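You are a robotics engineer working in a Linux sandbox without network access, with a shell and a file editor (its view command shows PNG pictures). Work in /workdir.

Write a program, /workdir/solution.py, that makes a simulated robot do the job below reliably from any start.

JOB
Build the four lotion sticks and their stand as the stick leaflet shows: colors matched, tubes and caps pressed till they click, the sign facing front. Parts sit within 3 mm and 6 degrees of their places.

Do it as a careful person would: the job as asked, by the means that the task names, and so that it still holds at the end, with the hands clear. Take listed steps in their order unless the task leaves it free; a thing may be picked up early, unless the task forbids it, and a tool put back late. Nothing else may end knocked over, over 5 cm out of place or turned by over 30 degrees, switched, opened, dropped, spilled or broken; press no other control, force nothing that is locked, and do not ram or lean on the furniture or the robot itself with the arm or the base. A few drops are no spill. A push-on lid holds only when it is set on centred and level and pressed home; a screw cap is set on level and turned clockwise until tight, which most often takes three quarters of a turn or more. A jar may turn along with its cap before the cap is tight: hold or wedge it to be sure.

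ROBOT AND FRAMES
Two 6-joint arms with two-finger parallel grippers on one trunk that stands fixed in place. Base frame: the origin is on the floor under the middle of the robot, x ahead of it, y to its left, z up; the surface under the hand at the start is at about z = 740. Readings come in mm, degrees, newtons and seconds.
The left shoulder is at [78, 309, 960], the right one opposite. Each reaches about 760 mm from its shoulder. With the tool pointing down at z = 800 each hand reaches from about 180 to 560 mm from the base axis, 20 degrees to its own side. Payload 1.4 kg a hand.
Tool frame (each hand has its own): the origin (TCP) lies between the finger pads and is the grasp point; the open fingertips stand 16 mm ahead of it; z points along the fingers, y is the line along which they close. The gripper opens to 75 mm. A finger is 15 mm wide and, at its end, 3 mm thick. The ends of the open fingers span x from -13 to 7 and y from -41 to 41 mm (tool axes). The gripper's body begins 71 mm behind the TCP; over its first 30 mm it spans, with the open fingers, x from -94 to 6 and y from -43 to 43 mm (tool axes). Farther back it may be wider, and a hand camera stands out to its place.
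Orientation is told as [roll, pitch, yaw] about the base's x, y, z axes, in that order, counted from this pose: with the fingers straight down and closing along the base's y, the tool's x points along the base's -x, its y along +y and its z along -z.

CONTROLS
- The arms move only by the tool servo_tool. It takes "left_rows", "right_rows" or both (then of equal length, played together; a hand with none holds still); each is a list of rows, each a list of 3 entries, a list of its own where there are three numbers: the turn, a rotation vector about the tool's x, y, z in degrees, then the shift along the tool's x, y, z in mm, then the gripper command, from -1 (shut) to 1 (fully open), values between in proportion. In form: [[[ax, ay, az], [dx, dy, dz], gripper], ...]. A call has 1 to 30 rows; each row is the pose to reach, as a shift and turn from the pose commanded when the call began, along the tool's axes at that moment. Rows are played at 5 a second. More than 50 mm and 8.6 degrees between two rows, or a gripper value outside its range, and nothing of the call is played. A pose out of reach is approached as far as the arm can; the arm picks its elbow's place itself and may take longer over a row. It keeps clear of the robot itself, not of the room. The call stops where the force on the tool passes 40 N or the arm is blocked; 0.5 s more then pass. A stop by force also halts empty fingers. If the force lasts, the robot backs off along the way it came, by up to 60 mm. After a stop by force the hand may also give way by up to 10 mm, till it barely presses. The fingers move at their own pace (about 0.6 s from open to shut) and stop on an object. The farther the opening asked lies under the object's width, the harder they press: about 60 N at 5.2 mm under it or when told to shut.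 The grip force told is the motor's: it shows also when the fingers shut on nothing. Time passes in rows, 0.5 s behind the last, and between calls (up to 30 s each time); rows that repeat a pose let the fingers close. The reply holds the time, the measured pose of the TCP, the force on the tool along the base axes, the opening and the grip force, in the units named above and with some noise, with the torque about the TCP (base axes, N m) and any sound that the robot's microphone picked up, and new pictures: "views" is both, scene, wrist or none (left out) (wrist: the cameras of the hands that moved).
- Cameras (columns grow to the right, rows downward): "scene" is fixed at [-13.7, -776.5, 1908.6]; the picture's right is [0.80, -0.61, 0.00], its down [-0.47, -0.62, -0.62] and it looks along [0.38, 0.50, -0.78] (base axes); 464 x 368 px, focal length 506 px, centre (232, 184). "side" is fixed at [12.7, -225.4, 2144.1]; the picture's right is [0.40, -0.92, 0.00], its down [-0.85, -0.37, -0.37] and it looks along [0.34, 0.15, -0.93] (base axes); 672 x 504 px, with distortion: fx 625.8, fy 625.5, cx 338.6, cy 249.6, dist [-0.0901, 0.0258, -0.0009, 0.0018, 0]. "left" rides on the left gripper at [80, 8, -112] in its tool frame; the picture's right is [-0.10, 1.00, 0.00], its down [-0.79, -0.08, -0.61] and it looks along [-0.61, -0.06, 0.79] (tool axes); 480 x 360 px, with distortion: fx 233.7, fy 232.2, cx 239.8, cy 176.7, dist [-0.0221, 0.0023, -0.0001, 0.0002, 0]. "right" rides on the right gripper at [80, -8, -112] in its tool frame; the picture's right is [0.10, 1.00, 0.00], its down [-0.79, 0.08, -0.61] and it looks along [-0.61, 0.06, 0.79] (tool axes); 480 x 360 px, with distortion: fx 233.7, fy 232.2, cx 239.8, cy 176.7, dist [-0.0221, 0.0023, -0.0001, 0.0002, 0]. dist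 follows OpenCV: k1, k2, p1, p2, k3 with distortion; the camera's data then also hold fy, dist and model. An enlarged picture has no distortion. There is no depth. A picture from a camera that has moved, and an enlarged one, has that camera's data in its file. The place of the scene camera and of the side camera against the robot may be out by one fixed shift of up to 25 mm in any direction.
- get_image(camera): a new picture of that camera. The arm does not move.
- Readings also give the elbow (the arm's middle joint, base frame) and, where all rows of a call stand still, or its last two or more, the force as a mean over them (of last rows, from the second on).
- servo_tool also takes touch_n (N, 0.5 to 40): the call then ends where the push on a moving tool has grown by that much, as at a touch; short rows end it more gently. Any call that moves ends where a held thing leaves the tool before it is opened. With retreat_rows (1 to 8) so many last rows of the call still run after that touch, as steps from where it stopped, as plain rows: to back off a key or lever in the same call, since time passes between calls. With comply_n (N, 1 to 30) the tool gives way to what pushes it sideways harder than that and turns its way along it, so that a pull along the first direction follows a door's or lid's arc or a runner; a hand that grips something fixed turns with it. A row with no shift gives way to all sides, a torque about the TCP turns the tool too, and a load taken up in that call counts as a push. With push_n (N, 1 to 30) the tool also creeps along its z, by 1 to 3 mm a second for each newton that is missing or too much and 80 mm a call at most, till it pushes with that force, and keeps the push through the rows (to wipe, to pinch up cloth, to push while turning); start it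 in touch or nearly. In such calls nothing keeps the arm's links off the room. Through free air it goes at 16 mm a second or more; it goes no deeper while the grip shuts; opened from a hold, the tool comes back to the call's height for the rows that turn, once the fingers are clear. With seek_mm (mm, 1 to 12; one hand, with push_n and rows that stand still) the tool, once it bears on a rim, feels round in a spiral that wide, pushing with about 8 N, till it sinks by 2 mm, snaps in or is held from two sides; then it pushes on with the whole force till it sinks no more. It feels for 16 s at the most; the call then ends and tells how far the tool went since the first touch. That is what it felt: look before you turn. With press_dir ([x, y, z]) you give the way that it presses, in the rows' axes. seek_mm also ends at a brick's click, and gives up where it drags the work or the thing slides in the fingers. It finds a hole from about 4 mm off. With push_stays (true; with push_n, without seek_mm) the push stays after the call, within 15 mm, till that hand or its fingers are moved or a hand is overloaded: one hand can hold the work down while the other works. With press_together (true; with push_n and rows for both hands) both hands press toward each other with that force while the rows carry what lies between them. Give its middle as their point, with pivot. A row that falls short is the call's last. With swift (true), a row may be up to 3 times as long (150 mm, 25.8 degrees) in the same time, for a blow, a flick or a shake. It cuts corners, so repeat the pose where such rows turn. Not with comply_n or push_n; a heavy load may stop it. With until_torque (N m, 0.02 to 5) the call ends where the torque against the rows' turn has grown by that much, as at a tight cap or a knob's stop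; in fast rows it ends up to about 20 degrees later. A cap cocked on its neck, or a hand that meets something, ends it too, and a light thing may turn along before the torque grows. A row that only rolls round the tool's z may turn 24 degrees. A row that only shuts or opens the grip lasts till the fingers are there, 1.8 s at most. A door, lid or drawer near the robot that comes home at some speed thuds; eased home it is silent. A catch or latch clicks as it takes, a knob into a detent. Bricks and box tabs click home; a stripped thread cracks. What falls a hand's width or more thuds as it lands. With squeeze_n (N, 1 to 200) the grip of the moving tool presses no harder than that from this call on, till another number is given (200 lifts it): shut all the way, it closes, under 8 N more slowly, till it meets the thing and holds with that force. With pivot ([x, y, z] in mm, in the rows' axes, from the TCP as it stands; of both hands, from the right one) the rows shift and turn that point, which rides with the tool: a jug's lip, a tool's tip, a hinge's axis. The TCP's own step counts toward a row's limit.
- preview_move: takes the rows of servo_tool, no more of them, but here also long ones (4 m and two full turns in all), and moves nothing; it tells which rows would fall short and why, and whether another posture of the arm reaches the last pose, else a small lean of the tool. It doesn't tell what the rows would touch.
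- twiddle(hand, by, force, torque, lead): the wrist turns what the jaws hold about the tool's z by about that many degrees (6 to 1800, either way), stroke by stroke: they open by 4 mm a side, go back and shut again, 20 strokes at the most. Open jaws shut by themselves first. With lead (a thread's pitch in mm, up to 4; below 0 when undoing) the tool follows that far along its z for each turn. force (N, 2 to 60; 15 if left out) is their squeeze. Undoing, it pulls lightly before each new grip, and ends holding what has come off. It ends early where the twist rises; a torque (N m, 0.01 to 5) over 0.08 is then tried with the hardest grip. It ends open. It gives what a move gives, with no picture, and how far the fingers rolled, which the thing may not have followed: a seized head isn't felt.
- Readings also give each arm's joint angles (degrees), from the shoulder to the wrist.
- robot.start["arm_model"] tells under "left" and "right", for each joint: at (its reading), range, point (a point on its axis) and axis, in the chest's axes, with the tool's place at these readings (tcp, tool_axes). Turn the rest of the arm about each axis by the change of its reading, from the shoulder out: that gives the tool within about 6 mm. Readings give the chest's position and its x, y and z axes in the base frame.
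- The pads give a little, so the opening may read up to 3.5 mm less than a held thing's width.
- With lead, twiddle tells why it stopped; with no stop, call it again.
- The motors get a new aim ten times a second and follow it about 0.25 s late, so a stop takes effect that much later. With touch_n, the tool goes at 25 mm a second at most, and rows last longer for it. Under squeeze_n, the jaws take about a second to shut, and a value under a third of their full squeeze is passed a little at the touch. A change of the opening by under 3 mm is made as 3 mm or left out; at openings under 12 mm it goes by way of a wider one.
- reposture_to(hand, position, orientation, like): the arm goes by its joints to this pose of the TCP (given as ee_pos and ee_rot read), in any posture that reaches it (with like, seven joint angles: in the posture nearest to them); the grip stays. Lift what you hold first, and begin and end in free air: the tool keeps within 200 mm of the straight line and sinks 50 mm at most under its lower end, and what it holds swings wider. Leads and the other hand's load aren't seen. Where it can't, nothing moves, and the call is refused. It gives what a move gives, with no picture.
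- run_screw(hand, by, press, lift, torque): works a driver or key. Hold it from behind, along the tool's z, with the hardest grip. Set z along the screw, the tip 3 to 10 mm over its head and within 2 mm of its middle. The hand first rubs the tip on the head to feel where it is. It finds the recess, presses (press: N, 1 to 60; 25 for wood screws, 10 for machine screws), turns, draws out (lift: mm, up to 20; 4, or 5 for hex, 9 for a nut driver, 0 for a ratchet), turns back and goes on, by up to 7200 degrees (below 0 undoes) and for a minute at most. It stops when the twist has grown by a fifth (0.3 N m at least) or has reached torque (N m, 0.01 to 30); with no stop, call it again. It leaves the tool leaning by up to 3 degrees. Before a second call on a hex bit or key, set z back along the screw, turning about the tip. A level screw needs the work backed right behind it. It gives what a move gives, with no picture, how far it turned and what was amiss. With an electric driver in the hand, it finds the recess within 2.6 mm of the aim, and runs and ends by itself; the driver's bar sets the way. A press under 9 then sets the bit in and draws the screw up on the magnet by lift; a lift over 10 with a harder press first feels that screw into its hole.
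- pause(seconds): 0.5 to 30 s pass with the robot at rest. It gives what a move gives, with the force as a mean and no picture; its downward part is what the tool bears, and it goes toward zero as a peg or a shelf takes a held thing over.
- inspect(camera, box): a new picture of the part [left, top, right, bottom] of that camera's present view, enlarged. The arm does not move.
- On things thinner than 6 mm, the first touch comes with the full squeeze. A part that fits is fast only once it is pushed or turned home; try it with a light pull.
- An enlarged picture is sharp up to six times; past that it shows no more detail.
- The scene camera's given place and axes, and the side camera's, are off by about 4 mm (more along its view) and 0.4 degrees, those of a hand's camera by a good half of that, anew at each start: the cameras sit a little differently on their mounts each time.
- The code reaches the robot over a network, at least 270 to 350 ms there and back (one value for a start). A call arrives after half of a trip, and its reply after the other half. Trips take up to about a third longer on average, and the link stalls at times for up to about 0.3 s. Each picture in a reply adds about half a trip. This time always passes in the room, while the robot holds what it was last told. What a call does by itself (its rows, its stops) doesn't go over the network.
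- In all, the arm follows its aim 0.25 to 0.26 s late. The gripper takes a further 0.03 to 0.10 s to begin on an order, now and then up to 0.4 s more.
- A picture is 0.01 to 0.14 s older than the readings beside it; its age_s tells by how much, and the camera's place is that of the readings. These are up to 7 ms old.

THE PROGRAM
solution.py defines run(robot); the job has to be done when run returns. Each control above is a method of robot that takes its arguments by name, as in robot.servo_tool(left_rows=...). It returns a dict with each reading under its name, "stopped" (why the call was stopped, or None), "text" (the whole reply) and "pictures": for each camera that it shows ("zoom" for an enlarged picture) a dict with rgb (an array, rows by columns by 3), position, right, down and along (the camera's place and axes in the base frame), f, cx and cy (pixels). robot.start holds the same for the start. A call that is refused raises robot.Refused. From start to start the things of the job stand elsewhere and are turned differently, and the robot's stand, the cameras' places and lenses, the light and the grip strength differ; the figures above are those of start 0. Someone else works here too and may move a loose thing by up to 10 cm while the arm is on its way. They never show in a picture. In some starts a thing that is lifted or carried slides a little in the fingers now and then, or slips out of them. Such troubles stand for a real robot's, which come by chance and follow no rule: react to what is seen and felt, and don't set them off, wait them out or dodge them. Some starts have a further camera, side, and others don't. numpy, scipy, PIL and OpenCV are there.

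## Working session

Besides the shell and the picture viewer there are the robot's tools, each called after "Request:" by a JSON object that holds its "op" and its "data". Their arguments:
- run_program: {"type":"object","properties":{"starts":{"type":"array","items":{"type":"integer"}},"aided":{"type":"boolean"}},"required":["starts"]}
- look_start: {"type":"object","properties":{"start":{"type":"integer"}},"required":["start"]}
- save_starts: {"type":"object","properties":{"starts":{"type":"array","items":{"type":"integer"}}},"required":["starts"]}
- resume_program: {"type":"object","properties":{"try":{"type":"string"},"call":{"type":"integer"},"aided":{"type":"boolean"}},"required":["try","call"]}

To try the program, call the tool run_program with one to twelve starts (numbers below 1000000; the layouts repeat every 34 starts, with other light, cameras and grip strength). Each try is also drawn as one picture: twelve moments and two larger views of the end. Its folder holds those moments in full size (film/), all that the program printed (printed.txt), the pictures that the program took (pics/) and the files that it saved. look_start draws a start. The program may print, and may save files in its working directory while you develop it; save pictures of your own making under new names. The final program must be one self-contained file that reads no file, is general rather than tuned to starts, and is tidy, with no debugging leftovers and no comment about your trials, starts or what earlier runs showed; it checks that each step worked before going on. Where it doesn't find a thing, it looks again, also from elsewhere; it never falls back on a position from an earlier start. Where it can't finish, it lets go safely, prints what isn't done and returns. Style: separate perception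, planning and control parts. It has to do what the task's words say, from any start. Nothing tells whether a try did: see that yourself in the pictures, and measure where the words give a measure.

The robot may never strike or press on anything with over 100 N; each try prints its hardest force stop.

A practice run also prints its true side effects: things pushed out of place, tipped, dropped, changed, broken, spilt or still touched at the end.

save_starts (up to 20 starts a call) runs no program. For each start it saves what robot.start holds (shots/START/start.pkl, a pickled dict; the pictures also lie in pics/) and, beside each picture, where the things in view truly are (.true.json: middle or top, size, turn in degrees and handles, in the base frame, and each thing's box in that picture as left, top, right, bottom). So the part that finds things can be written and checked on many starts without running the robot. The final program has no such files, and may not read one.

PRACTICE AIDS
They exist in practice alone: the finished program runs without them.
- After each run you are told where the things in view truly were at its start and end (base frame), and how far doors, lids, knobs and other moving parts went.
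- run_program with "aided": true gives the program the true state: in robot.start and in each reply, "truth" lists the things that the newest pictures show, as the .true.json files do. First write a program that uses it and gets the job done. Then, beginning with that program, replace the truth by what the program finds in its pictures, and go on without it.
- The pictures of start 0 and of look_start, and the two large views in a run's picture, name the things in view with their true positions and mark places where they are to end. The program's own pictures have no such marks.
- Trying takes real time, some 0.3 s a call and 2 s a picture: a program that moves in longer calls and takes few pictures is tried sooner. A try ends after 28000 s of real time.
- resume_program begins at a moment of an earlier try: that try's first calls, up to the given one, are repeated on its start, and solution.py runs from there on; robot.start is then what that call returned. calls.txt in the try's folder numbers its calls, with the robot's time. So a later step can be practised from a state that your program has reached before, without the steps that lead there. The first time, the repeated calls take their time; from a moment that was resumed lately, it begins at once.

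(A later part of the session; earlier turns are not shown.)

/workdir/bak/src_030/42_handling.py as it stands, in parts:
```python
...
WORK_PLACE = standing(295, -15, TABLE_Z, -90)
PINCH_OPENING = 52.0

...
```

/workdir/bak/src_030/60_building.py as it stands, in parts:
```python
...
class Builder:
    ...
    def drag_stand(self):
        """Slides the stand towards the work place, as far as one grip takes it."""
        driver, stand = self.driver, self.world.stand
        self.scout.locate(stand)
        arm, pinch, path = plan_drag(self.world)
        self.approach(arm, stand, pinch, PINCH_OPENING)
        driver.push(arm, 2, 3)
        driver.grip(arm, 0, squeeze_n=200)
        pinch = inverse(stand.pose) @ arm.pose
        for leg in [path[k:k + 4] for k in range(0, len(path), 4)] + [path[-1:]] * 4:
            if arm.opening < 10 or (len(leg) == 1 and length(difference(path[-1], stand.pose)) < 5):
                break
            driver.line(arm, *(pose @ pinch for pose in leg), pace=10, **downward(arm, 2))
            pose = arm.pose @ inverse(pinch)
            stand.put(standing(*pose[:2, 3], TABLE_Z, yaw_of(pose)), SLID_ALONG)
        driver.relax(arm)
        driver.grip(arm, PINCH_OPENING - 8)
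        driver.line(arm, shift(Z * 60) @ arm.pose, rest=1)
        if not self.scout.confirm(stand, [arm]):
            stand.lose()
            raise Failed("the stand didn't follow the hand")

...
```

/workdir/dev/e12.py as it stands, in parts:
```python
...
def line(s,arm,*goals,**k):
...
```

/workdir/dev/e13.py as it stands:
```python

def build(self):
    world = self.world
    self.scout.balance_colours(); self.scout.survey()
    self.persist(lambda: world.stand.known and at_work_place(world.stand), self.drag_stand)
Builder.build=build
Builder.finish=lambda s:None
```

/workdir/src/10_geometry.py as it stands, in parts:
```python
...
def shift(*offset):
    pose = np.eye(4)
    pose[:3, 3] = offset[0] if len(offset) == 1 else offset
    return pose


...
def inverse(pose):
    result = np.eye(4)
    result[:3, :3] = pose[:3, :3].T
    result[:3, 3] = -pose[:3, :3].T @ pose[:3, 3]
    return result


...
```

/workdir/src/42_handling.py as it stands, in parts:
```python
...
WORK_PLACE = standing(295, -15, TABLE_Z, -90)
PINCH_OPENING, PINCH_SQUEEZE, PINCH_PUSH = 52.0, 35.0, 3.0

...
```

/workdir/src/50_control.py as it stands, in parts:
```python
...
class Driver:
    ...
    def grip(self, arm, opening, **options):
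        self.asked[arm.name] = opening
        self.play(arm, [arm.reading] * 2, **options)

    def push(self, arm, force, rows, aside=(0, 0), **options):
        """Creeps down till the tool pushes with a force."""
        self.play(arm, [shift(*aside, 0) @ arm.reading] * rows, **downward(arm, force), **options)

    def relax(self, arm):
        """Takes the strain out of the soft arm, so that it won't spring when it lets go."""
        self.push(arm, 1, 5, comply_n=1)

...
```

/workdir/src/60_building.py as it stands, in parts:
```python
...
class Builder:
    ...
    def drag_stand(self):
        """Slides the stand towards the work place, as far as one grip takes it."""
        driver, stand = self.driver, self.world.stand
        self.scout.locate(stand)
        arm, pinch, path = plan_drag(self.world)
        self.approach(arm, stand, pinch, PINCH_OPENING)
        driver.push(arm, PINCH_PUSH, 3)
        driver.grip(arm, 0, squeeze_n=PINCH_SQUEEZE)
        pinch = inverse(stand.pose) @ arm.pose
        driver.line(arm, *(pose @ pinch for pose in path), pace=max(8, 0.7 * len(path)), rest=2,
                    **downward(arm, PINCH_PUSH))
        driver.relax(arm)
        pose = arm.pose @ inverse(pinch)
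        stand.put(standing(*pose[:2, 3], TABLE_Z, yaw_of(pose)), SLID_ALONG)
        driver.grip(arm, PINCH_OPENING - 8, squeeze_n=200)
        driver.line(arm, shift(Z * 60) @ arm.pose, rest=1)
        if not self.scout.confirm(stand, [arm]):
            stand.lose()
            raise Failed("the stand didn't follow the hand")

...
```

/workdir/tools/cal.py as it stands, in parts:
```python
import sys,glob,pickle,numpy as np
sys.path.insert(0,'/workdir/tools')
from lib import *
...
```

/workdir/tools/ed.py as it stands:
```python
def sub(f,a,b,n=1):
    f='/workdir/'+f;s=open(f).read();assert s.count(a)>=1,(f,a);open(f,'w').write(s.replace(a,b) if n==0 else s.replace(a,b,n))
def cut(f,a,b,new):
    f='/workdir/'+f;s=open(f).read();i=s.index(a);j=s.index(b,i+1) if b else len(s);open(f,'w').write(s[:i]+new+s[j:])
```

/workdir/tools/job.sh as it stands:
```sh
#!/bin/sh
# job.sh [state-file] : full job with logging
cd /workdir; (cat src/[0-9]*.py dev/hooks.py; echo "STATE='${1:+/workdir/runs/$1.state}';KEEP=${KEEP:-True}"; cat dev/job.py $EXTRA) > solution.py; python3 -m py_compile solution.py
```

```bash
cd /workdir && for s in 10 17 3 14 13; do echo == $s; grep -E "push_n|DRAGGED|TROUBLE|squeeze_n" runs/032_start$s/dev.txt | sed -E 's/ +/ /g' | cut -c1-170; done
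```

```text
== 10
[56 69s] R n=3 [0. 0. 0.] push_n=3.0 err [ 0. -0.1 -3. ] at [461.7 -71.3 778.7] F [0. 0.1 0.9] w 52.1 0.0 
[57 71s] R n=2 [0. 0. 0.] squeeze_n=35.0 err [1.1 0.8 0.2] at [462.8 -70.5 779. ] F [1.6 0.8 4.3] w 27.7 31.8 
[58 78s] R n=27 [-185.6 60.6 -1.3] push_n=3.0 err [27.1 -8.8 3.6] at [307.5 -22. 781.8] F [ 8.3 -4.2 8.2] w 27.6 31.4 
[59 80s] R n=5 [0. 0. 0.] push_n=1 comply_n=1 err [-4.2 1.8 1.2] at [303.2 -20.1 783.1] F [ 3.8 -0.9 3.3] w 27.4 29.5 
[60 81s] R n=2 [0. 0. 0.] squeeze_n=200 err [-6.8 2.6 -0.9] at [296.4 -17.5 782.4] F [ 2.4 -3.6 2.9] w 44.5 0.7 
[62 83s] DRAGGED [319.8 -25.5 740.4] -91
[74 101s] R n=3 [0. 0. 0.] push_n=3.0 err [ 0. 0.1 -1.2] at [277.5 -1. 778.6] F [-0.4 -1.3 0.1] w 52.2 0.1 
[75 103s] R n=2 [0. 0. 0.] squeeze_n=35.0 err [ 1.1 2.5 -0.3] at [278.6 1.6 778.1] F [-1.9 -2.3 0. ] w 27.9 33.4 
[76 105s] R n=6 [-25.8 10.9 0.2] push_n=3.0 err [16. -6.1 0.4] at [269.7 5.9 779. ] F [ 7.9 -1.1 4.5] w 27.7 33.2 
[77 107s] R n=5 [0. 0. 0.] push_n=1 comply_n=1 err [-0.8 0.9 0. ] at [268.8 6.9 779.1] F [ 4. -0.8 3.8] w 27.7 32.3 
[78 108s] R n=2 [0. 0. 0.] squeeze_n=200 err [-4.5 0.9 -1.3] at [264.3 7.8 777.9] F [ 3.9 -0.2 0.8] w 44.1 0.9 
[80 111s] DRAGGED [312.6 -22.3 740. ] -90
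[88 122s] R n=3 [0. 0. 0.] push_n=3.0 err [ 0.1 0.1 -2.9] at [271. 3. 777.9] F [0.9 0. 2. ] w 51.9 0.2 
[89 124s] R n=2 [0. 0. 0.] squeeze_n=35.0 err [0.2 2.1 0. ] at [271.2 5.1 777.8] F [-2.1 -2.1 0.7] w 27.9 33.4 
[90 126s] R n=5 [-18.5 7.8 0.3] push_n=3.0 err [12.7 -4.3 0.1] at [266.1 8.2 778.5] F [6.7 0.7 4.4] w 27.9 33.2 
[91 128s] R n=5 [0. 0. 0.] push_n=1 comply_n=1 err [ 0.1 -0.1 -0.4] at [266.2 8.1 778.1] F [ 2. -5. 4.9] w 27.7 32.6 
[92 129s] R n=2 [0. 0. 0.] squeeze_n=200 err [-3.6 1.2 -0.8] at [262.5 9.3 777.4] F [ 0.3 -2.6 3.5] w 43.9 0.8 
[94 132s] DRAGGED [311.3 -21.6 740.1] -90
== 17
[61 72s] R n=3 [0. 0. 0.] push_n=3.0 err [ 0.2 0. -3.5] at [ 471.8 -152.8 777. ] F [-1.2 -0.9 3.1] w 52.1 0.1 
[62 74s] R n=2 [0. 0. 0.] squeeze_n=35.0 err [-0.4 -0.7 0.4] at [ 471.4 -153.5 777.4] F [3.4 0.8 5. ] w 27.9 32.3 
[63 80s] R n=27 [-217.5 103.7 -1. ] push_n=3.0 err [ -8.1 -48.2 5.1] at [245.3 -96.1 782.7] F [ 0.1 -11.4 13.1] w 28.8 30.6 
[64 82s] R n=5 [0. 0. 0.] push_n=1 comply_n=1 err [-0.7 2.5 0.5] at [244.6 -93.6 783.3] F [ 1.4 -8.5 4.6] w 28.5 29.0 
[65 84s] R n=2 [0. 0. 0.] squeeze_n=200 err [-4.1 2. 0.2] at [240.5 -91.6 783.5] F [-3. -9.3 6.8] w 44.3 0.1 
[67 86s] DRAGGED [289.4 -78.5 740.2] -104
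[76 98s] R n=3 [0. 0. 0.] push_n=3.0 err [-0.4 0.2 -2.5] at [254.3 -44.4 778.3] F [-0.1 -0.8 1.7] w 51.5 0.0 
[77 100s] R n=2 [0. 0. 0.] squeeze_n=35.0 err [1.8 1.3 0.2] at [256. -43. 778.5] F [-1.3 -2.9 1.5] w 27.9 31.6 
[78 103s] R n=11 [-1.3 55.4 -0.3] push_n=3.0 err [ -7.1 -33.7 3.6] at [247.2 -20.5 782.9] F [ 0. -9.5 3.7] w 27.9 31.7 
[79 105s] R n=5 [0. 0. 0.] push_n=1 comply_n=1 err [0.2 3.3 0.2] at [247.4 -17.1 783.1] F [ 0.3 -5.4 3. ] w 27.9 31.4 
[80 107s] R n=2 [0. 0. 0.] squeeze_n=200 err [ 1.2 8.3 -0.1] at [248.4 -8.8 783. ] F [ 1.5 -2.5 2.9] w 43.7 0.0 
[82 109s] DRAGGED [287.2 -53.7 740.3] -96
[90 120s] R n=3 [0. 0. 0.] push_n=3.0 err [ 0. 0.2 -2.8] at [248.3 -23.6 778.3] F [-0.1 -0.3 3. ] w 51.8 0.0 
[91 122s] R n=2 [0. 0. 0.] squeeze_n=35.0 err [2. 2.5 0.1] at [250.2 -20.9 778.4] F [0.5 1.7 3.9] w 28.2 31.4 
[92 125s] R n=9 [ 4.8 35.2 -0. ] push_n=3.0 err [ -7.2 -30. 1.8] at [247.5 -14.4 781.3] F [-2. -9.6 5.7] w 27.9 30.1 
[93 127s] R n=5 [0. 0. 0.] push_n=1 comply_n=1 err [ 0.1 -0.3 0.4] at [247.5 -14.7 781.7] F [ 2.2 -1.9 4.8] w 27.9 29.5 
[94 128s] R n=2 [0. 0. 0.] squeeze_n=200 err [ 1.5 6.5 -0.3] at [248.8 -8. 781.4] F [ 0.1 -3.1 2.9] w 43.7 0.0 
[96 130s] DRAGGED [285.8 -50.4 740.3] -95
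[106 144s] R n=3 [0. 0. 0.] push_n=3.0 err [-0.2 -0.8 -1.7] at [246.3 -21.6 779.3] F [-0.6 -2.4 1. ] w 51.8 0.1 
[107 146s] R n=2 [0. 0. 0.] squeeze_n=35.0 err [2.1 4. 0.1] at [248.3 -17.5 779.4] F [-1.1 -1.8 1.5] w 27.9 32.1 
[108 148s] R n=7 [ 6.9 32.1 -0.1] push_n=3.0 err [ -7.6 -28.1 1.5] at [247.3 -12.4 781.8] F [-4.7 -9. 5.4] w 27.6 29.9 
[109 150s] R n=5 [0. 0. 0.] push_n=1 comply_n=1 err [-0.1 2. 0.5] at [247.2 -10.4 782.3] F [-1.9 -6.4 2.5] w 27.3 29.9 
[110 151s] R n=2 [0. 0. 0.] squeeze_n=200 err [1.5 4.3 0.8] at [248.5 -6. 783.1] F [ 0.4 -0.4 0.2] w 44.3 0.1 stopped in row 1 (right hand): the force on the tool passed 
[112 153s] DRAGGED [285.1 -47.3 740.4] -95
[122 166s] R n=3 [0. 0. 0.] push_n=3.0 err [-0.2 -0.1 -1.2] at [245.4 -18.9 778.9] F [0.4 0.2 4. ] w 52.4 0.0 stops so far: 1, the hardest at 40 N
[123 169s] R n=2 [0. 0. 0.] squeeze_n=35.0 err [2.3 3.7 0.4] at [247.6 -15. 779.3] F [1.7 0.6 4.7] w 27.9 30.9 stops so far: 1, the hardest at 40 N
[124 171s] R n=7 [ 7.7 29.1 -0.1] push_n=3.0 err [ -7.8 -26. 1.4] at [247.3 -10.9 781.5] F [-3.4 -9.2 4.4] w 27.9 30.4 stops so far: 1, the hardest at 40 N
[125 173s] R n=5 [0. 0. 0.] push_n=1 comply_n=1 err [ 0. -0.4 0.4] at [247.2 -11.2 781.9] F [ 1.6 -0.2 4.7] w 27.9 30.7 stops so far: 1, the hardest at 40 N
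[126 174s] R n=2 [0. 0. 0.] squeeze_n=200 err [ 2. 6.7 -0.4] at [249. -4.4 781.5] F [0.8 0.8 4.2] w 43.7 0.0 stops so far: 1, the hardest at 40 N
[128 176s] DRAGGED [284.5 -46.6 740.4] -95
== 3
[58 71s] R n=3 [0. 0. 0.] push_n=3.0 err [ 0.2 0.4 -1.6] at [498. -30.6 780. ] F [ 3.2 2.3 -0.1] w 51.9 0.1 
[59 73s] R n=2 [0. 0. 0.] squeeze_n=35.0 err [-0.5 0. -2.5] at [497.5 -30.6 777.6] F [-5.2 -3.7 -0.5] w 27.4 32.8 
[60 76s] R n=27 [-222.7 13. -1.9] push_n=3.0 err [190.5 -6.5 8.9] at [466.8 -23.1 783.5] F [-2.3 -0.7 3.5] w 6.4 4.1 stopped in row 10 (right hand): the held thing left t
[61 78s] R n=5 [0. 0. 0.] push_n=1 comply_n=1 err [-3. -0.3 0.4] at [463.8 -23.4 784.1] F [-1.6 0.1 3.6] w 0.0 10.8 
[62 80s] R n=2 [0. 0. 0.] squeeze_n=200 err [ 0.1 1.3 -0.7] at [463.9 -22.1 783.4] F [-3.4 -2.8 0.1] w 44.0 0.0 
[64 81s] DRAGGED [476.2 -10.3 740.1] 2
[73 94s] R n=3 [0. 0. 0.] push_n=3.0 err [ 0.2 0. -3. ] at [476.8 -25.2 777.9] F [-0.2 -0.1 1.7] w 51.9 0.0 
[74 96s] R n=2 [0. 0. 0.] squeeze_n=35.0 err [ 0.4 0.8 -0.9] at [477.3 -24.4 776.9] F [5.4 2.9 3.5] w 27.4 32.8 
[75 99s] R n=27 [-201.4 6.4 -1.4] push_n=3.0 err [170.6 -1.5 9.7] at [447.8 -18.3 783.9] F [-5. -2.3 2.6] w 3.4 0.0 stopped in row 11 (right hand): the held thing left th
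[76 101s] R n=5 [0. 0. 0.] push_n=1 comply_n=1 err [-1.7 -0.2 0.1] at [446.1 -18.5 784.1] F [ 0.2 -0.1 3.6] w 0.0 38.5 
[77 102s] R n=2 [0. 0. 0.] squeeze_n=200 err [-2.1 -0.1 -2. ] at [444. -18.6 782.1] F [-3.4 -1.8 0.4] w 43.5 0.0 
[79 104s] DRAGGED [460.3 -6.7 740.2] -5
[90 119s] R n=3 [0. 0. 0.] push_n=3.0 err [-1.1 -0.7 -2.3] at [458.6 -22.8 778.8] F [ 0.2 -0.1 1.6] w 51.7 0.2 
[91 122s] R n=2 [0. 0. 0.] squeeze_n=35.0 err [ 1.4 1.1 -0.7] at [460. -21.7 778. ] F [-1.7 -1.2 1. ] w 27.2 30.0 
[92 125s] R n=26 [-184.4 3.7 -1.1] push_n=3.0 err [148.6 8.4 8.2] at [425.6 -8.6 783.9] F [-0.6 0.8 3.6] w 7.8 2.7 stopped in row 12 (right hand): the held thing left the
[93 127s] R n=5 [0. 0. 0.] push_n=1 comply_n=1 err [-2.2 0.2 0. ] at [423.4 -8.4 784.1] F [-3.6 -1.9 3.9] w 0.0 38.7 
[94 128s] R n=2 [0. 0. 0.] squeeze_n=200 err [-1.9 -1.5 -1.3] at [421.5 -9.9 782.8] F [ 0. -0.2 0.7] w 44.4 0.0 
[96 130s] DRAGGED [439.3 0.6 740.3] -17
[104 141s] R n=3 [0. 0. 0.] push_n=3.0 err [ 0. 0.3 -3.8] at [435.4 -13.8 778.5] F [0.1 0.9 1.1] w 52.4 0.0 
[105 143s] R n=2 [0. 0. 0.] squeeze_n=35.0 err [ 0.8 1.3 -1.1] at [436.2 -12.5 777.3] F [4.4 3.2 2.3] w 27.3 33.2 
[106 147s] R n=23 [-158.7 -5.2 -1. ] push_n=3.0 err [122. 12.3 8.9] at [401. -4.3 783.9] F [1.2 0.1 2.5] w 8.8 0.4 stopped in row 12 (right hand): the held thing left the
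[107 149s] R n=5 [0. 0. 0.] push_n=1 comply_n=1 err [-2.6 2.1 0.4] at [398.4 -2.2 784.4] F [1.9 2.3 4.3] w 0.0 38.7 
[108 150s] R n=2 [0. 0. 0.] squeeze_n=200 err [-1.2 -2.7 -1.6] at [397.1 -4.9 782.9] F [ 0.1 -0.3 1.5] w 44.2 0.0 
[110 152s] DRAGGED [416.6 3.3 740.2] -32
[122 167s] R n=3 [0. 0. 0.] push_n=3.0 err [-0.4 -1.1 -2.3] at [408.8 -9.9 779.8] F [-1.6 -1.4 1.2] w 52.4 0.1 
[123 169s] R n=2 [0. 0. 0.] squeeze_n=35.0 err [ 0.8 1. -1.6] at [409.6 -8.9 778.1] F [3.1 3.8 1.4] w 27.2 32.5 
[124 173s] R n=19 [-131.7 -8.6 -1. ] push_n=3.0 err [88.7 14.1 8.4] at [368.3 -2. 784.2] F [-0.6 -2.1 1.8] w 8.0 0.0 stopped in row 13 (right hand): the held thing left t
[125 175s] R n=5 [0. 0. 0.] push_n=1 comply_n=1 err [ 0. -0.4 -0.4] at [368.3 -2.4 783.8] F [-2.5 -2.7 3.5] w 0.1 0.1 
[126 176s] R n=2 [0. 0. 0.] squeeze_n=200 err [-2.5 -0.3 -1. ] at [365.7 -2.7 783. ] F [0.9 0.5 2.9] w 43.5 0.1 
[138 197s] TROUBLE the stand didn't follow the hand ['drag_stand']
== 14
[63 77s] R n=3 [0. 0. 0.] push_n=3.0 err [ 0.1 0.4 -0.4] at [ 532.3 -148.8 780.3] F [4.7 0.5 6.4] w 51.9 0.1 
[64 79s] R n=2 [0. 0. 0.] squeeze_n=35.0 err [-0.1 -0.5 0.1] at [ 532.2 -149.3 780.4] F [3.6 1.1 7.4] w 28.1 28.5 
[65 85s] R n=26 [-253.8 126.5 -0.6] push_n=3.0 err [ 19.7 -35.5 4.3] at [296.9 -51.5 784.8] F [ 6.8 -8.6 8.8] w 27.0 28.9 
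[66 87s] R n=5 [0. 0. 0.] push_n=1 comply_n=1 err [-7.1 9.1 1.3] at [289.9 -42.4 786.1] F [ 2.4 -6.9 5.8] w 26.6 30.5 
[67 88s] R n=2 [0. 0. 0.] squeeze_n=200 err [-2.1 9.9 -1.2] at [287.8 -32.5 784.9] F [ 0.2 -5.8 1.6] w 44.8 2.0 
[69 90s] DRAGGED [307.2 -45.2 740.4] -90
[78 104s] R n=3 [0. 0. 0.] push_n=3.0 err [ 0. -0.2 -0.5] at [265.3 -21.3 779.8] F [-0.3 1.4 5.9] w 51.5 0.0 
[79 107s] R n=2 [0. 0. 0.] squeeze_n=35.0 err [ 1.3 0.5 -0.1] at [266.6 -20.7 779.8] F [-1.7 -2.2 5.3] w 28.1 30.8 
[80 109s] R n=7 [-10.9 31.1 0.4] push_n=3.0 err [ 5.3 -22.7 1.9] at [260.4 -12. 782. ] F [ 1.9 -7.8 6. ] w 27.6 27.2 
[81 111s] R n=5 [0. 0. 0.] push_n=1 comply_n=1 err [ 0.3 -0.3 0.2] at [260.7 -12.3 782.3] F [ 3.9 -0.5 3.8] w 27.6 27.9 
[82 112s] R n=2 [0. 0. 0.] squeeze_n=200 err [-4.3 3.8 0. ] at [256.4 -8.4 782.3] F [ 2.1 -1.7 2.8] w 44.6 0.8 
[84 114s] DRAGGED [303. -40.3 740.1] -90
[92 125s] R n=3 [0. 0. 0.] push_n=3.0 err [ 0.2 -0.4 -0.6] at [261. -15.9 780. ] F [-1.2 -1.2 4.6] w 51.5 0.1 
[93 127s] R n=2 [0. 0. 0.] squeeze_n=35.0 err [0.9 1.8 0. ] at [261.9 -14.1 780.1] F [2.8 2.1 6.2] w 28.1 31.3 
[94 129s] R n=6 [-7.3 25.4 0.3] push_n=3.0 err [ 4.5 -20.4 0.7] at [258.6 -8.8 780.9] F [ 0.7 -8.7 6.8] w 27.9 30.1 
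[95 131s] R n=5 [0. 0. 0.] push_n=1 comply_n=1 err [ 0.2 -0.4 0.1] at [258.8 -9.2 781.1] F [ 1.1 -6.3 5.4] w 27.9 29.9 
[96 133s] R n=2 [0. 0. 0.] squeeze_n=200 err [-1.7 5.1 -0.1] at [257.1 -4.1 781.1] F [ 1.2 -2.8 4. ] w 44.1 0.7 
[98 135s] DRAGGED [300.9 -37.7 740.1] -90
[107 146s] R n=3 [0. 0. 0.] push_n=3.0 err [ 0.1 -0.1 -0.2] at [260.1 -12.7 779.8] F [-0.2 0.4 5.2] w 51.9 0.0 
[108 148s] R n=2 [0. 0. 0.] squeeze_n=35.0 err [0.2 0.7 0.2] at [260.3 -12. 780.1] F [0.8 0.6 4.8] w 27.9 30.7 
[109 150s] R n=5 [-5.6 22.8 0.3] push_n=3.0 err [ 2.8 -19.2 1.1] at [257.3 -8.3 781.3] F [ 2. -6.3 5.5] w 27.9 29.7 
[110 152s] R n=5 [0. 0. 0.] push_n=1 comply_n=1 err [ 0.1 -0.2 0.2] at [257.4 -8.5 781.5] F [ 3.4 -2.2 4.6] w 27.9 29.9 
[111 154s] R n=2 [0. 0. 0.] squeeze_n=200 err [-1.2 6.2 -0.4] at [256.2 -2.3 781.3] F [-0.2 -4.5 1.8] w 44.1 0.2 
[113 156s] DRAGGED [300.2 -36.5 740.1] -90
[121 166s] R n=3 [0. 0. 0.] push_n=3.0 err [ 0.4 -0.3 -0.5] at [258.4 -12. 780.2] F [-1. -1.7 4.9] w 51.9 0.1 
[122 169s] R n=2 [0. 0. 0.] squeeze_n=35.0 err [ 0.4 1.7 -0.2] at [258.8 -10.2 780. ] F [ 1. -1.7 4.8] w 28.1 30.8 
[123 170s] R n=5 [-4.8 21.6 0.2] push_n=3.0 err [ 2.5 -17.5 1.2] at [256.2 -5.9 781.3] F [ 0.7 -8.5 5.4] w 27.9 30.1 
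[124 172s] R n=5 [0. 0. 0.] push_n=1 comply_n=1 err [ 0.3 -0.4 0.2] at [256.5 -6.4 781.5] F [ 2.1 -0.6 5.3] w 27.9 29.2 
[125 174s] R n=2 [0. 0. 0.] squeeze_n=200 err [-0.9 5.4 -0.3] at [255.6 -0.9 781.3] F [ 1.6 -0.2 2.5] w 43.9 0.6 
[127 176s] DRAGGED [299.2 -34.8 740.1] -90
== 13
[57 66s] L n=3 [0. 0. 0.] push_n=3.0 err [ 0. 0.2 -4.6] at [567.1 -0.4 777. ] F [ 5.7 -3.8 6.7] w 51.8 0.0 
[58 68s] L n=2 [0. 0. 0.] squeeze_n=35.0 err [ 3.1 -1.2 0.6] at [570.3 -1.6 777.4] F [-1.7 0.5 4.2] w 28.6 32.9 
[59 73s] L n=25 [-294.9 -17. -3.7] push_n=3.0 err [ 66.6 -10. 3.6] at [346.3 -25.3 779.1] F [ 9.2 -2.1 4.6] w 26.2 30.8 left hand out of reach, approached as far as the a
[60 75s] L n=5 [0. 0. 0.] push_n=1 comply_n=1 err [-5.1 0.7 0.3] at [341.1 -24.5 779.7] F [ 6. -2. 3.1] w 26.2 29.7 
[61 76s] L n=2 [0. 0. 0.] squeeze_n=200 err [-6.3 0.9 -2.3] at [334.8 -23.5 777.6] F [2.5 0.1 4.7] w 44.3 0.5 
[63 78s] DRAGGED [360.1 -22.2 740.4] -88
[71 90s] L n=3 [0. 0. 0.] push_n=3.0 err [ 0.6 -0.1 -3.1] at [318.2 9.1 778.6] F [0.1 1.9 1.9] w 52.1 0.0 
[72 92s] L n=2 [0. 0. 0.] squeeze_n=35.0 err [-0.3 -1.2 -0.8] at [317.9 7.9 777.8] F [-2.8 2.2 -0.5] w 27.8 30.1 
[73 95s] L n=11 [-65.7 7.1 -0.4] push_n=3.0 err [ 27.4 -10. 1.4] at [280.8 5.9 777.9] F [ 7.1 -1.3 5.1] w 27.8 29.4 
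[74 97s] L n=5 [0. 0. 0.] push_n=1 comply_n=1 err [-2.1 0.5 -0.1] at [278.6 6.4 778. ] F [1.9 0.3 3.7] w 27.5 29.7 
[75 99s] L n=2 [0. 0. 0.] squeeze_n=200 err [-5.5 0.5 -1.5] at [273.1 7. 776.7] F [ 1.6 -0.7 3.4] w 44.0 1.4 
[77 101s] DRAGGED [323.2 -23.5 740.4] -89
[85 110s] L n=3 [0. 0. 0.] push_n=3.0 err [ 0.5 0. -2.6] at [281.3 7.8 779.5] F [-1. 3.1 2. ] w 51.6 0.0 
[86 112s] L n=2 [0. 0. 0.] squeeze_n=35.0 err [ 0.2 -0.6 -0.8] at [281.5 7.2 778.7] F [-0.7 0.4 2.3] w 27.5 31.3 
[87 114s] L n=6 [-28. 8.9 -0.2] push_n=3.0 err [19. -9. 0.9] at [272.9 7.4 778.7] F [ 7.1 -2. 4.8] w 27.5 31.2 
[88 116s] L n=5 [0. 0. 0.] push_n=1 comply_n=1 err [ 0.4 0.4 -0.2] at [273.3 7.7 778.5] F [2.6 1.1 3.1] w 27.3 31.3 
[89 118s] L n=2 [0. 0. 0.] squeeze_n=200 err [-4.6 0.7 -1.4] at [268.6 8.5 777.3] F [ 0.8 -1.3 1.7] w 44.8 0.7 
[91 120s] DRAGGED [318.3 -22.9 740.4] -89
[101 132s] L n=3 [0. 0. 0.] push_n=3.0 err [ 0.5 -0.4 -1.1] at [276.3 8.5 779.4] F [-0.9 1.5 -0.2] w 52.4 0.0 
[102 134s] L n=2 [0. 0. 0.] squeeze_n=35.0 err [ 0.8 -0.2 -0.5] at [277.1 8.3 778.9] F [-0.5 0.9 0.3] w 27.5 32.7 
[103 136s] L n=6 [-23.1 8.1 -0.2] push_n=3.0 err [15.9 -7.9 0.4] at [270.2 8.7 778.5] F [ 5.9 -1.4 5.4] w 27.3 32.5 
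[104 138s] L n=5 [0. 0. 0.] push_n=1 comply_n=1 err [ 0.4 0.3 -0.2] at [270.6 9. 778.3] F [1. 0.9 5. ] w 27.3 31.6 
[105 139s] L n=2 [0. 0. 0.] squeeze_n=200 err [-3.7 1.1 -1.6] at [266.8 10.2 776.9] F [ 1.5 -0.4 2.1] w 44.6 0.8 
[107 141s] DRAGGED [315.3 -21.9 740.4] -89
[118 154s] L n=3 [0. 0. 0.] push_n=3.0 err [ 0.5 0.3 -1.2] at [273.8 10.1 780.2] F [-0.6 1.6 1.8] w 52.4 0.1 
[119 156s] L n=2 [0. 0. 0.] squeeze_n=35.0 err [ 0.3 -1.1 -0.2] at [274.1 9. 780. ] F [ 1.2 -1.8 -0.1] w 27.3 32.8 
[120 158s] L n=5 [-20.1 7. -0.1] push_n=3.0 err [13.7 -7.9 0. ] at [268.1 8.4 779.3] F [ 4.7 -1.8 6.3] w 27.3 33.3 
[121 160s] L n=5 [0. 0. 0.] push_n=1 comply_n=1 err [1. 0.5 0. ] at [269. 8.9 779.3] F [ 4.6 -3. 4.9] w 27.3 32.5 
[122 161s] L n=2 [0. 0. 0.] squeeze_n=200 err [-4.1 2.3 -0.6] at [264.9 11.2 778.9] F [ 0.9 -0.5 1.5] w 44.6 0.6 
[124 163s] DRAGGED [313.8 -21.7 740.3] -89
```

```bash
cd /workdir && for f in $(ls runs/*_start3/dev.txt runs/*_start37/dev.txt 2>/dev/null | tail -5 | head -3); do echo == $f; grep -E "push_n=2 |DRAGGED|TROUBLE" $f | sed -E 's/ +/ /g' | cut -c1-130 | head -22; done
```

```text
== runs/023_start3/dev.txt
[47 69s] R n=3 [0. 0. 0.] push_n=2 err [1.4 1.1 0. ] at [499.3 -32.1 780.6] F [1.3 1.2 0.9] w 51.9 0.0 
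[49 73s] R n=8 [-70.7 1.6 -0.6] push_n=2 err [37.6 6.5 6.2] at [466.4 -22.7 784.8] F [-1.8 -1.2 -0.6] w 0.0 38.8 stopped in row 8 
[53 83s] DRAGGED [478.9 -10.3 740.2] 3
[60 94s] R n=3 [0. 0. 0.] push_n=2 err [-0.7 -0.9 -2.4] at [478.6 -26. 777.7] F [-3.4 -3. -0.3] w 52.1 0.2 
[62 98s] R n=7 [-68.3 -5.5 -0.4] push_n=2 err [35.3 6.9 3.2] at [448. -21.5 779.6] F [7.8 1.7 4.7] w 26.7 50.4 
[63 101s] R n=11 [-104.5 -3.6 -3.7] push_n=2 err [-25.6 -1.3 5.6] at [319.2 -25.1 784.9] F [ 4.9 2.6 -2.8] w 25.9 49.6 
[64 102s] R n=7 [-39.4 9.5 -6.1] push_n=2 err [ 32.6 -10.8 7.5] at [312.4 -26.3 786.5] F [-0.6 -1.6 -1.3] w 0.0 36.9 stopped in ro
[68 107s] DRAGGED [326.5 -16.3 740.4] -50
[76 123s] L n=3 [0. 0. 0.] push_n=2 err [ 0. -0.7 -1.7] at [274.2 -19.9 779.5] F [-0.8 0.5 2.9] w 51.9 0.0 
[78 127s] L n=6 [-20.1 35.7 -1. ] push_n=2 err [ 8.1 -12.1 0.5] at [262.1 5.3 779.7] F [-1.3 -1.2 3.6] w 30.4 49.7 
[88 150s] TROUBLE the stand didn't follow the hand ['drag_stand']
[107 191s] L n=3 [0. 0. 0.] push_n=2 err [-0.3 0. -1.7] at [266.5 -0. 779.4] F [-0.5 -0.3 2. ] w 51.7 0.1 
[109 194s] L n=3 [-13.3 17. -0.5] push_n=2 err [ 7.8 -11.8 1.1] at [261.2 6.1 779.9] F [ 3.8 -3.5 3. ] w 28.1 50.5 
[113 200s] DRAGGED [311. -20.8 740.2] -82
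[120 211s] L n=3 [0. 0. 0.] push_n=2 err [-0.7 0.1 -1.2] at [265.3 5.3 779.1] F [ 0.9 -0.3 4.6] w 51.9 0.2 
[122 213s] L n=2 [-12.2 11.6 -0.2] push_n=2 err [ 8.1 -9.4 1. ] at [261.1 7.2 780. ] F [ 3.1 -3.4 4.9] w 27.6 49.9 
[126 219s] DRAGGED [307.9 -20.6 740.4] -84
== runs/031_start3/dev.txt
[66 82s] DRAGGED [483.6 -9.7 740.2] 6
[95 133s] TROUBLE the stand didn't follow the hand ['drag_stand']
[118 172s] DRAGGED [293.1 -20.8 740.4] -92
== runs/032_start3/dev.txt
[64 81s] DRAGGED [476.2 -10.3 740.1] 2
[79 104s] DRAGGED [460.3 -6.7 740.2] -5
[96 130s] DRAGGED [439.3 0.6 740.3] -17
[110 152s] DRAGGED [416.6 3.3 740.2] -32
[138 197s] TROUBLE the stand didn't follow the hand ['drag_stand']
```

```bash
cd /workdir && cat > /tmp/e.py <<'EOF'
import sys;sys.path.insert(0,'/workdir/tools')
from ed import *
cut('src/60_building.py','        driver.push(arm, PINCH_PUSH, 3)','        driver.relax(arm)\n        pose =','''        driver.push(arm, 2, 3)
        driver.grip(arm, 0, squeeze_n=200)
        pinch = inverse(stand.pose) @ arm.pose
        for leg in [path[k:k + 4] for k in range(0, len(path), 4)] + [path[-1:]] * 2:
            if arm.opening > 20:
                driver.line(arm, *(shift(Z * 3) @ pose @ pinch for pose in leg), pace=10)
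''')
sub('src/42_handling.py','PINCH_OPENING, PINCH_SQUEEZE, PINCH_PUSH = 52.0, 35.0, 3.0','PINCH_OPENING = 52.0')
sub('src/60_building.py','driver.grip(arm, PINCH_OPENING - 8, squeeze_n=200)','driver.grip(arm, PINCH_OPENING - 8)')
EOF
python3 /tmp/e.py; cat >> dev/e13.py <<'EOF'
_pr=print
def print(*a): 
    if not str(a[0]).startswith('Not done'): _pr(*a)
EOF
KEEP=False EXTRA=dev/e13.py tools/job.sh; cat > tools/drag.sh <<'EOF'
#!/bin/sh
for f in /workdir/runs/$1_*/dev.txt; do echo == $f; awk '/push_n=2/{p=1} p||/TROUBLE/{print} /DRAGGED|TROUBLE/{p=0}' $f | grep -v "  fit\|SAVED" | sed -E 's/ +/ /g' | cut -c1-${2:-135} | head -${3:-30}; done
EOF
chmod +x tools/drag.sh
```

```text
(no output)
```

Request:
{"op": "run_program", "data": {"starts": [3,17]}}

```text
start 3: the program ran to its end; ended at 92 s after 72 calls; force stops 0; side effects: none; picture: runs/033_start3/film.png
truly, at the start (base frame, mm): counter stand middle [501.0, -13.0, 755.0], turned 17.0 degrees; purple twist dial middle [439.0, 271.0, 772.0], turned -94.0 degrees; purple balm refill middle [545.0, -428.0, 774.0], turned -88.0 degrees; green twist dial middle [448.0, 402.0, 772.0], turned -94.0 degrees; green balm refill middle [539.0, -296.0, 774.0], turned -88.0 degrees; orange twist dial middle [435.0, 205.0, 772.0], turned -94.0 degrees; orange balm refill middle [542.0, -362.0, 774.0], turned -88.0 degrees; blue twist dial middle [443.0, 337.0, 772.0], turned -94.0 degrees; blue balm refill middle [537.0, -230.0, 774.0], turned -88.0 degrees; slotted post middle [614.0, 343.0, 820.0], turned -94.0 degrees; slotted post middle [608.0, 243.0, 820.0], turned -94.0 degrees; wooden sign middle [636.0, -325.0, 775.0], turned -88.0 degrees; purple tube middle [518.0, 332.0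, 771.0], turned -94.0 degrees; purple cap middle [462.0, -233.0, 760.0], turned -88.0 degrees; green tube middle [510.0, 200.0, 771.0], turned -94.0 degrees; green cap middle [467.0, -365.0, 760.0], turned -88.0 degrees
truly, at the end (base frame, mm): counter stand middle [306.0, -13.0, 755.0], turned -91.0 degrees; purple twist dial middle [439.0, 271.0, 772.0], turned -94.0 degrees; purple balm refill middle [545.0, -428.0, 774.0], turned -88.0 degrees; green twist dial middle [448.0, 402.0, 772.0], turned -94.0 degrees; green balm refill middle [539.0, -296.0, 774.0], turned -88.0 degrees; orange twist dial middle [435.0, 205.0, 772.0], turned -94.0 degrees; orange balm refill middle [542.0, -362.0, 774.0], turned -88.0 degrees; blue twist dial middle [443.0, 337.0, 772.0], turned -94.0 degrees; blue balm refill middle [537.0, -230.0, 774.0], turned -88.0 degrees; slotted post middle [614.0, 343.0, 820.0], turned -94.0 degrees; slotted post middle [608.0, 243.0, 820.0], turned -94.0 degrees; wooden sign middle [636.0, -325.0, 775.0], turned -88.0 degrees; purple tube middle [518.0, 332.0, 771.0], turned -94.0 degrees; purple cap middle [462.0, -233.0, 760.0], turned -88.0 degrees; green tube middle [510.0, 200.0, 771.0], turned -94.0 degrees; green cap middle [467.0, -365.0, 760.0], turned -88.0 degrees
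72 calls 91s cpu 22

start 17: the program ran to its end; ended at 118 s after 90 calls; force stops 0; side effects: none; picture: runs/033_start17/film.png
truly, at the start (base frame, mm): counter stand middle [521.0, -159.0, 755.0], turned -134.0 degrees; purple twist dial middle [437.0, 134.0, 772.0], turned -98.0 degrees; purple balm refill middle [521.0, -553.0, 774.0], turned -89.0 degrees; green twist dial middle [456.0, 264.0, 772.0], turned -98.0 degrees; green balm refill middle [519.0, -421.0, 774.0], turned -89.0 degrees; orange twist dial middle [428.0, 68.0, 772.0], turned -98.0 degrees; orange balm refill middle [520.0, -487.0, 774.0], turned -89.0 degrees; blue twist dial middle [447.0, 199.0, 772.0], turned -98.0 degrees; blue balm refill middle [517.0, -355.0, 774.0], turned -89.0 degrees; slotted post middle [617.0, 192.0, 820.0], turned -98.0 degrees; slotted post middle [603.0, 93.0, 820.0], turned -98.0 degrees; wooden sign middle [614.0, -452.0, 775.0], turned -89.0 degrees; purple tube middle [521.0, 188.0, 771.0], turned -98.0 degrees; purple cap middle [442.0, -356.0, 760.0], turned -89.0 degrees; green tube middle [502.0, 58.0, 771.0], turned -98.0 degrees; green cap middle [445.0, -488.0, 760.0], turned -89.0 degrees
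truly, at the end (base frame, mm): counter stand middle [293.0, -16.0, 755.0], turned -90.0 degrees; purple twist dial middle [437.0, 134.0, 772.0], turned -98.0 degrees; purple balm refill middle [521.0, -553.0, 774.0], turned -89.0 degrees; green twist dial middle [456.0, 264.0, 772.0], turned -98.0 degrees; green balm refill middle [519.0, -421.0, 774.0], turned -89.0 degrees; orange twist dial middle [428.0, 68.0, 772.0], turned -98.0 degrees; orange balm refill middle [520.0, -487.0, 774.0], turned -89.0 degrees; blue twist dial middle [447.0, 199.0, 772.0], turned -98.0 degrees; blue balm refill middle [517.0, -355.0, 774.0], turned -89.0 degrees; slotted post middle [617.0, 192.0, 820.0], turned -98.0 degrees; slotted post middle [603.0, 93.0, 820.0], turned -98.0 degrees; wooden sign middle [614.0, -452.0, 775.0], turned -89.0 degrees; purple tube middle [521.0, 188.0, 771.0], turned -98.0 degrees; purple cap middle [442.0, -356.0, 760.0], turned -89.0 degrees; green tube middle [502.0, 58.0, 771.0], turned -98.0 degrees; green cap middle [445.0, -488.0, 760.0], turned -89.0 degrees
90 calls 117s cpu 24
```

```bash
cd /workdir && tools/drag.sh 033
```

```text
== /workdir/runs/033_start17/dev.txt
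[60 70s] R n=3 [0. 0. 0.] push_n=2 err [-0.1 -0.1 -2.4] at [ 470.8 -155.1 778.9] F [-2.8 -0.9 0.7] w 52.1 0.1 
[61 72s] R n=2 [0. 0. 0.] squeeze_n=200 err [ 0.3 -0.6 -0.4] at [ 471. -155.7 778.5] F [-5.1 -2. 1.6] w 27.3 55.2 
[62 74s] R n=5 [-44.7 8.7 2.5] err [12.3 3.7 -1.3] at [ 438.6 -142.3 780. ] F [ 7.7 2.2 -2.4] w 27.6 55.1 
[63 76s] R n=8 [-72.1 -5.2 0.7] err [-11.4 -0.8 1.8] at [ 355. -146.9 783.3] F [ 3.1 0.9 -5.8] w 27.0 55.2 
[64 78s] R n=6 [-49.4 -3.2 -2.4] err [4.7 2.1 1.6] at [ 310.2 -147. 783. ] F [ 4.2 2.7 -5.4] w 27.0 54.6 
[65 80s] R n=7 [-63.9 -6. -2.1] err [4.7 0.3 2.1] at [ 250.6 -151.4 783.6] F [ 0.4 -0.8 2. ] w 27.6 54.2 
[66 82s] R n=6 [-25.7 43.3 -1.9] err [ -4.6 -24.2 1.1] at [ 219.8 -131.7 782.6] F [ 4.8 -4.6 9.3] w 27.9 54.5 
[67 85s] R n=9 [19.4 79.5 -0.5] err [-19.3 5. 2.4] at [220.4 -47.4 784.1] F [-1.6 -3.4 -4.2] w 27.3 54.9 
[68 87s] R n=4 [34.3 0.2 -2.3] err [-12.6 7.3 1.7] at [242.2 -40.2 783.3] F [-7. -3.6 2.9] w 27.3 54.9 
[69 88s] R n=2 [12.6 -7.3 -1.7] err [-8.8 5.9 1.7] at [246. -41.6 783.3] F [-6.5 3.6 8.9] w 27.3 54.9 
[70 90s] R n=2 [ 8.8 -5.9 -1.7] err [-2. 4.6 1. ] at [252.8 -43. 782.5] F [-8. 2.7 11.1] w 27.3 55.2 
[71 91s] R n=5 [0. 0. 0.] push_n=1 comply_n=1 err [19.4 -4.9 1.8] at [272.2 -48. 784. ] F [-0.2 1.3 -2.4] w 27.0 55.3 
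[72 93s] R n=2 [0. 0. 0.] err [8.2 2.3 1.5] at [280.5 -45.8 785.5] F [-2.2 -0.8 -0.1] w 44.0 0.0 
[73 95s] R n=5 [-0.1 -0.1 59.4] err [ 0.2 0.4 -0.5] at [280.6 -45.3 845. ] F [ 0.4 0. -0.9] w 44.0 0.2 
[74 95s] DRAGGED [315.4 -20.5 740.1] -90
[82 106s] R n=3 [0. 0. 0.] push_n=2 err [ 0.3 0.5 -2.5] at [273.7 6.2 778.9] F [-0.4 0.1 1.7] w 52.1 0.0 
[83 108s] R n=2 [0. 0. 0.] squeeze_n=200 err [ 2.5 1. -0.9] at [276.1 7.3 778. ] F [-1.5 -2.4 -0.3] w 27.6 54.6 
[84 110s] R n=3 [-20.4 5.1 3.2] err [ 3.8 -2.2 -1.6] at [259.4 10.4 779.8] F [ 5.1 3.4 -3.4] w 27.3 53.5 
[85 111s] R n=1 [-3.7 2. 1.4] err [-0.8 -1.5 -0.5] at [254.9 11. 780.8] F [ 1.1 0.4 -3.1] w 27.3 52.8 
[86 112s] R n=1 [0.8 1.5 0.4] err [-1. -1.2 -0.3] at [254.7 11.3 780.9] F [ 2. -0.5 -4.4] w 27.3 52.4 
[87 114s] R n=5 [0. 0. 0.] push_n=1 comply_n=1 err [-1.4 0.4 -0.1] at [253.3 11.7 780.8] F [ 2.1 0.4 -1. ] w 27.3 52.6 
[88 115s] R n=2 [0. 0. 0.] err [-3.3 2.7 0.4] at [250. 14.5 781.3] F [0.2 0.4 0.6] w 44.3 0.0 
[89 117s] R n=5 [ 0.1 0.1 59.7] err [-0.2 0.1 -1.9] at [249.6 14.9 839.9] F [-0.3 -0.2 -2.1] w 44.3 0.1 
[90 117s] DRAGGED [292.5 -16.1 740.2] -90
== /workdir/runs/033_start3/dev.txt
[61 73s] R n=3 [0. 0. 0.] push_n=2 err [-0.5 -0.4 -2. ] at [494. -34.9 776.2] F [0.6 1. 0.5] w 51.9 0.0 
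[62 75s] R n=2 [0. 0. 0.] squeeze_n=200 err [1.8 1.9 0.9] at [495.8 -33. 776.9] F [1.8 2. 0.9] w 27.2 47.0 
[63 77s] R n=7 [-68.7 1.8 2.3] err [14.9 0.6 0.1] at [442.9 -29.5 779.9] F [ 7.9 3.5 -1.8] w 26.7 45.5 
[64 80s] R n=9 [-84.7 2. -1.2] err [-14.5 -1.4 1.7] at [345. -27.7 782.6] F [ 4.3 2.4 -7.6] w 26.5 44.0 
[65 82s] R n=7 [-52.2 10.2 -2.5] err [ 4.5 -4.1 1.8] at [299. -21.3 781.9] F [ 4.9 0.6 -0.2] w 26.7 45.5 
[66 84s] R n=3 [-20.1 6.8 -2.1] err [3.2 0.3 2.4] at [282.7 -14.2 782.2] F [ 3.5 0.4 -0.1] w 26.7 45.2 
[67 85s] R n=1 [-3.1 -0.3 -2.4] err [1.2 0.8 2. ] at [280.8 -13.7 781.8] F [ 2.1 -4.1 3.4] w 26.5 44.3 
[68 86s] R n=1 [-1.2 -0.8 -2. ] err [1.4 0.4 1.6] at [281. -14.1 781.5] F [-0.2 -4.7 6.9] w 26.5 43.9 
[69 88s] R n=5 [0. 0. 0.] push_n=1 comply_n=1 err [-2.4 1.2 1.2] at [278.6 -12.9 782.7] F [ 1.7 -2.2 -1.9] w 26.5 43.6 
[70 89s] R n=2 [0. 0. 0.] err [-4.6 2.3 0.2] at [274.1 -10.5 782.9] F [ 1.5 0.3 -0.6] w 44.5 0.5 
[71 91s] R n=5 [-0.3 -0.4 59.5] err [-1.4 0.7 -1.7] at [272.6 -9.8 841.2] F [ 0.7 -0.7 -2. ] w 44.4 0.1 
[72 91s] DRAGGED [295.2 -15.8 740.5] -91
```

```bash
cd /workdir && cat > /tmp/e.py <<'EOF'
import sys;sys.path.insert(0,'/workdir/tools')
from ed import *
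sub('src/60_building.py','''+ [path[-1:]] * 2:
            if arm.opening > 20:
                driver.line(arm, *(shift(Z * 3) @ pose @ pinch for pose in leg), pace=10)''','''+ [path[-1:]]:
            if arm.opening > 20:
                driver.line(arm, *(shift(Z * 5.5) @ pose @ pinch for pose in leg), pace=10)''')
sub('src/60_building.py','"""Slides the stand towards the work place, as far as one grip takes it."""','"""Slides the stand towards the work place as far as one grip takes it, bearing most of its weight."""')
EOF
python3 /tmp/e.py; KEEP=False tools/job.sh; sed -n '/def drag_stand/,/def take/p' src/60_building.py
```

```text
    def drag_stand(self):
        """Slides the stand towards the work place as far as one grip takes it, bearing most of its weight."""
        driver, stand = self.driver, self.world.stand
        self.scout.locate(stand)
        arm, pinch, path = plan_drag(self.world)
        self.approach(arm, stand, pinch, PINCH_OPENING)
        driver.push(arm, 2, 3)
        driver.grip(arm, 0, squeeze_n=200)
        pinch = inverse(stand.pose) @ arm.pose
        for leg in [path[k:k + 4] for k in range(0, len(path), 4)] + [path[-1:]]:
            if arm.opening > 20:
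                driver.line(arm, *(shift(Z * 5.5) @ pose @ pinch for pose in leg), pace=10)
        driver.relax(arm)
        pose = arm.pose @ inverse(pinch)
        stand.put(standing(*pose[:2, 3], TABLE_Z, yaw_of(pose)), SLID_ALONG)
        driver.grip(arm, PINCH_OPENING - 8)
        driver.line(arm, shift(Z * 60) @ arm.pose, rest=1)
        if not self.scout.confirm(stand, [arm]):
            stand.lose()
            raise Failed("the stand didn't follow the hand")

    def take(self, part, plan):
```

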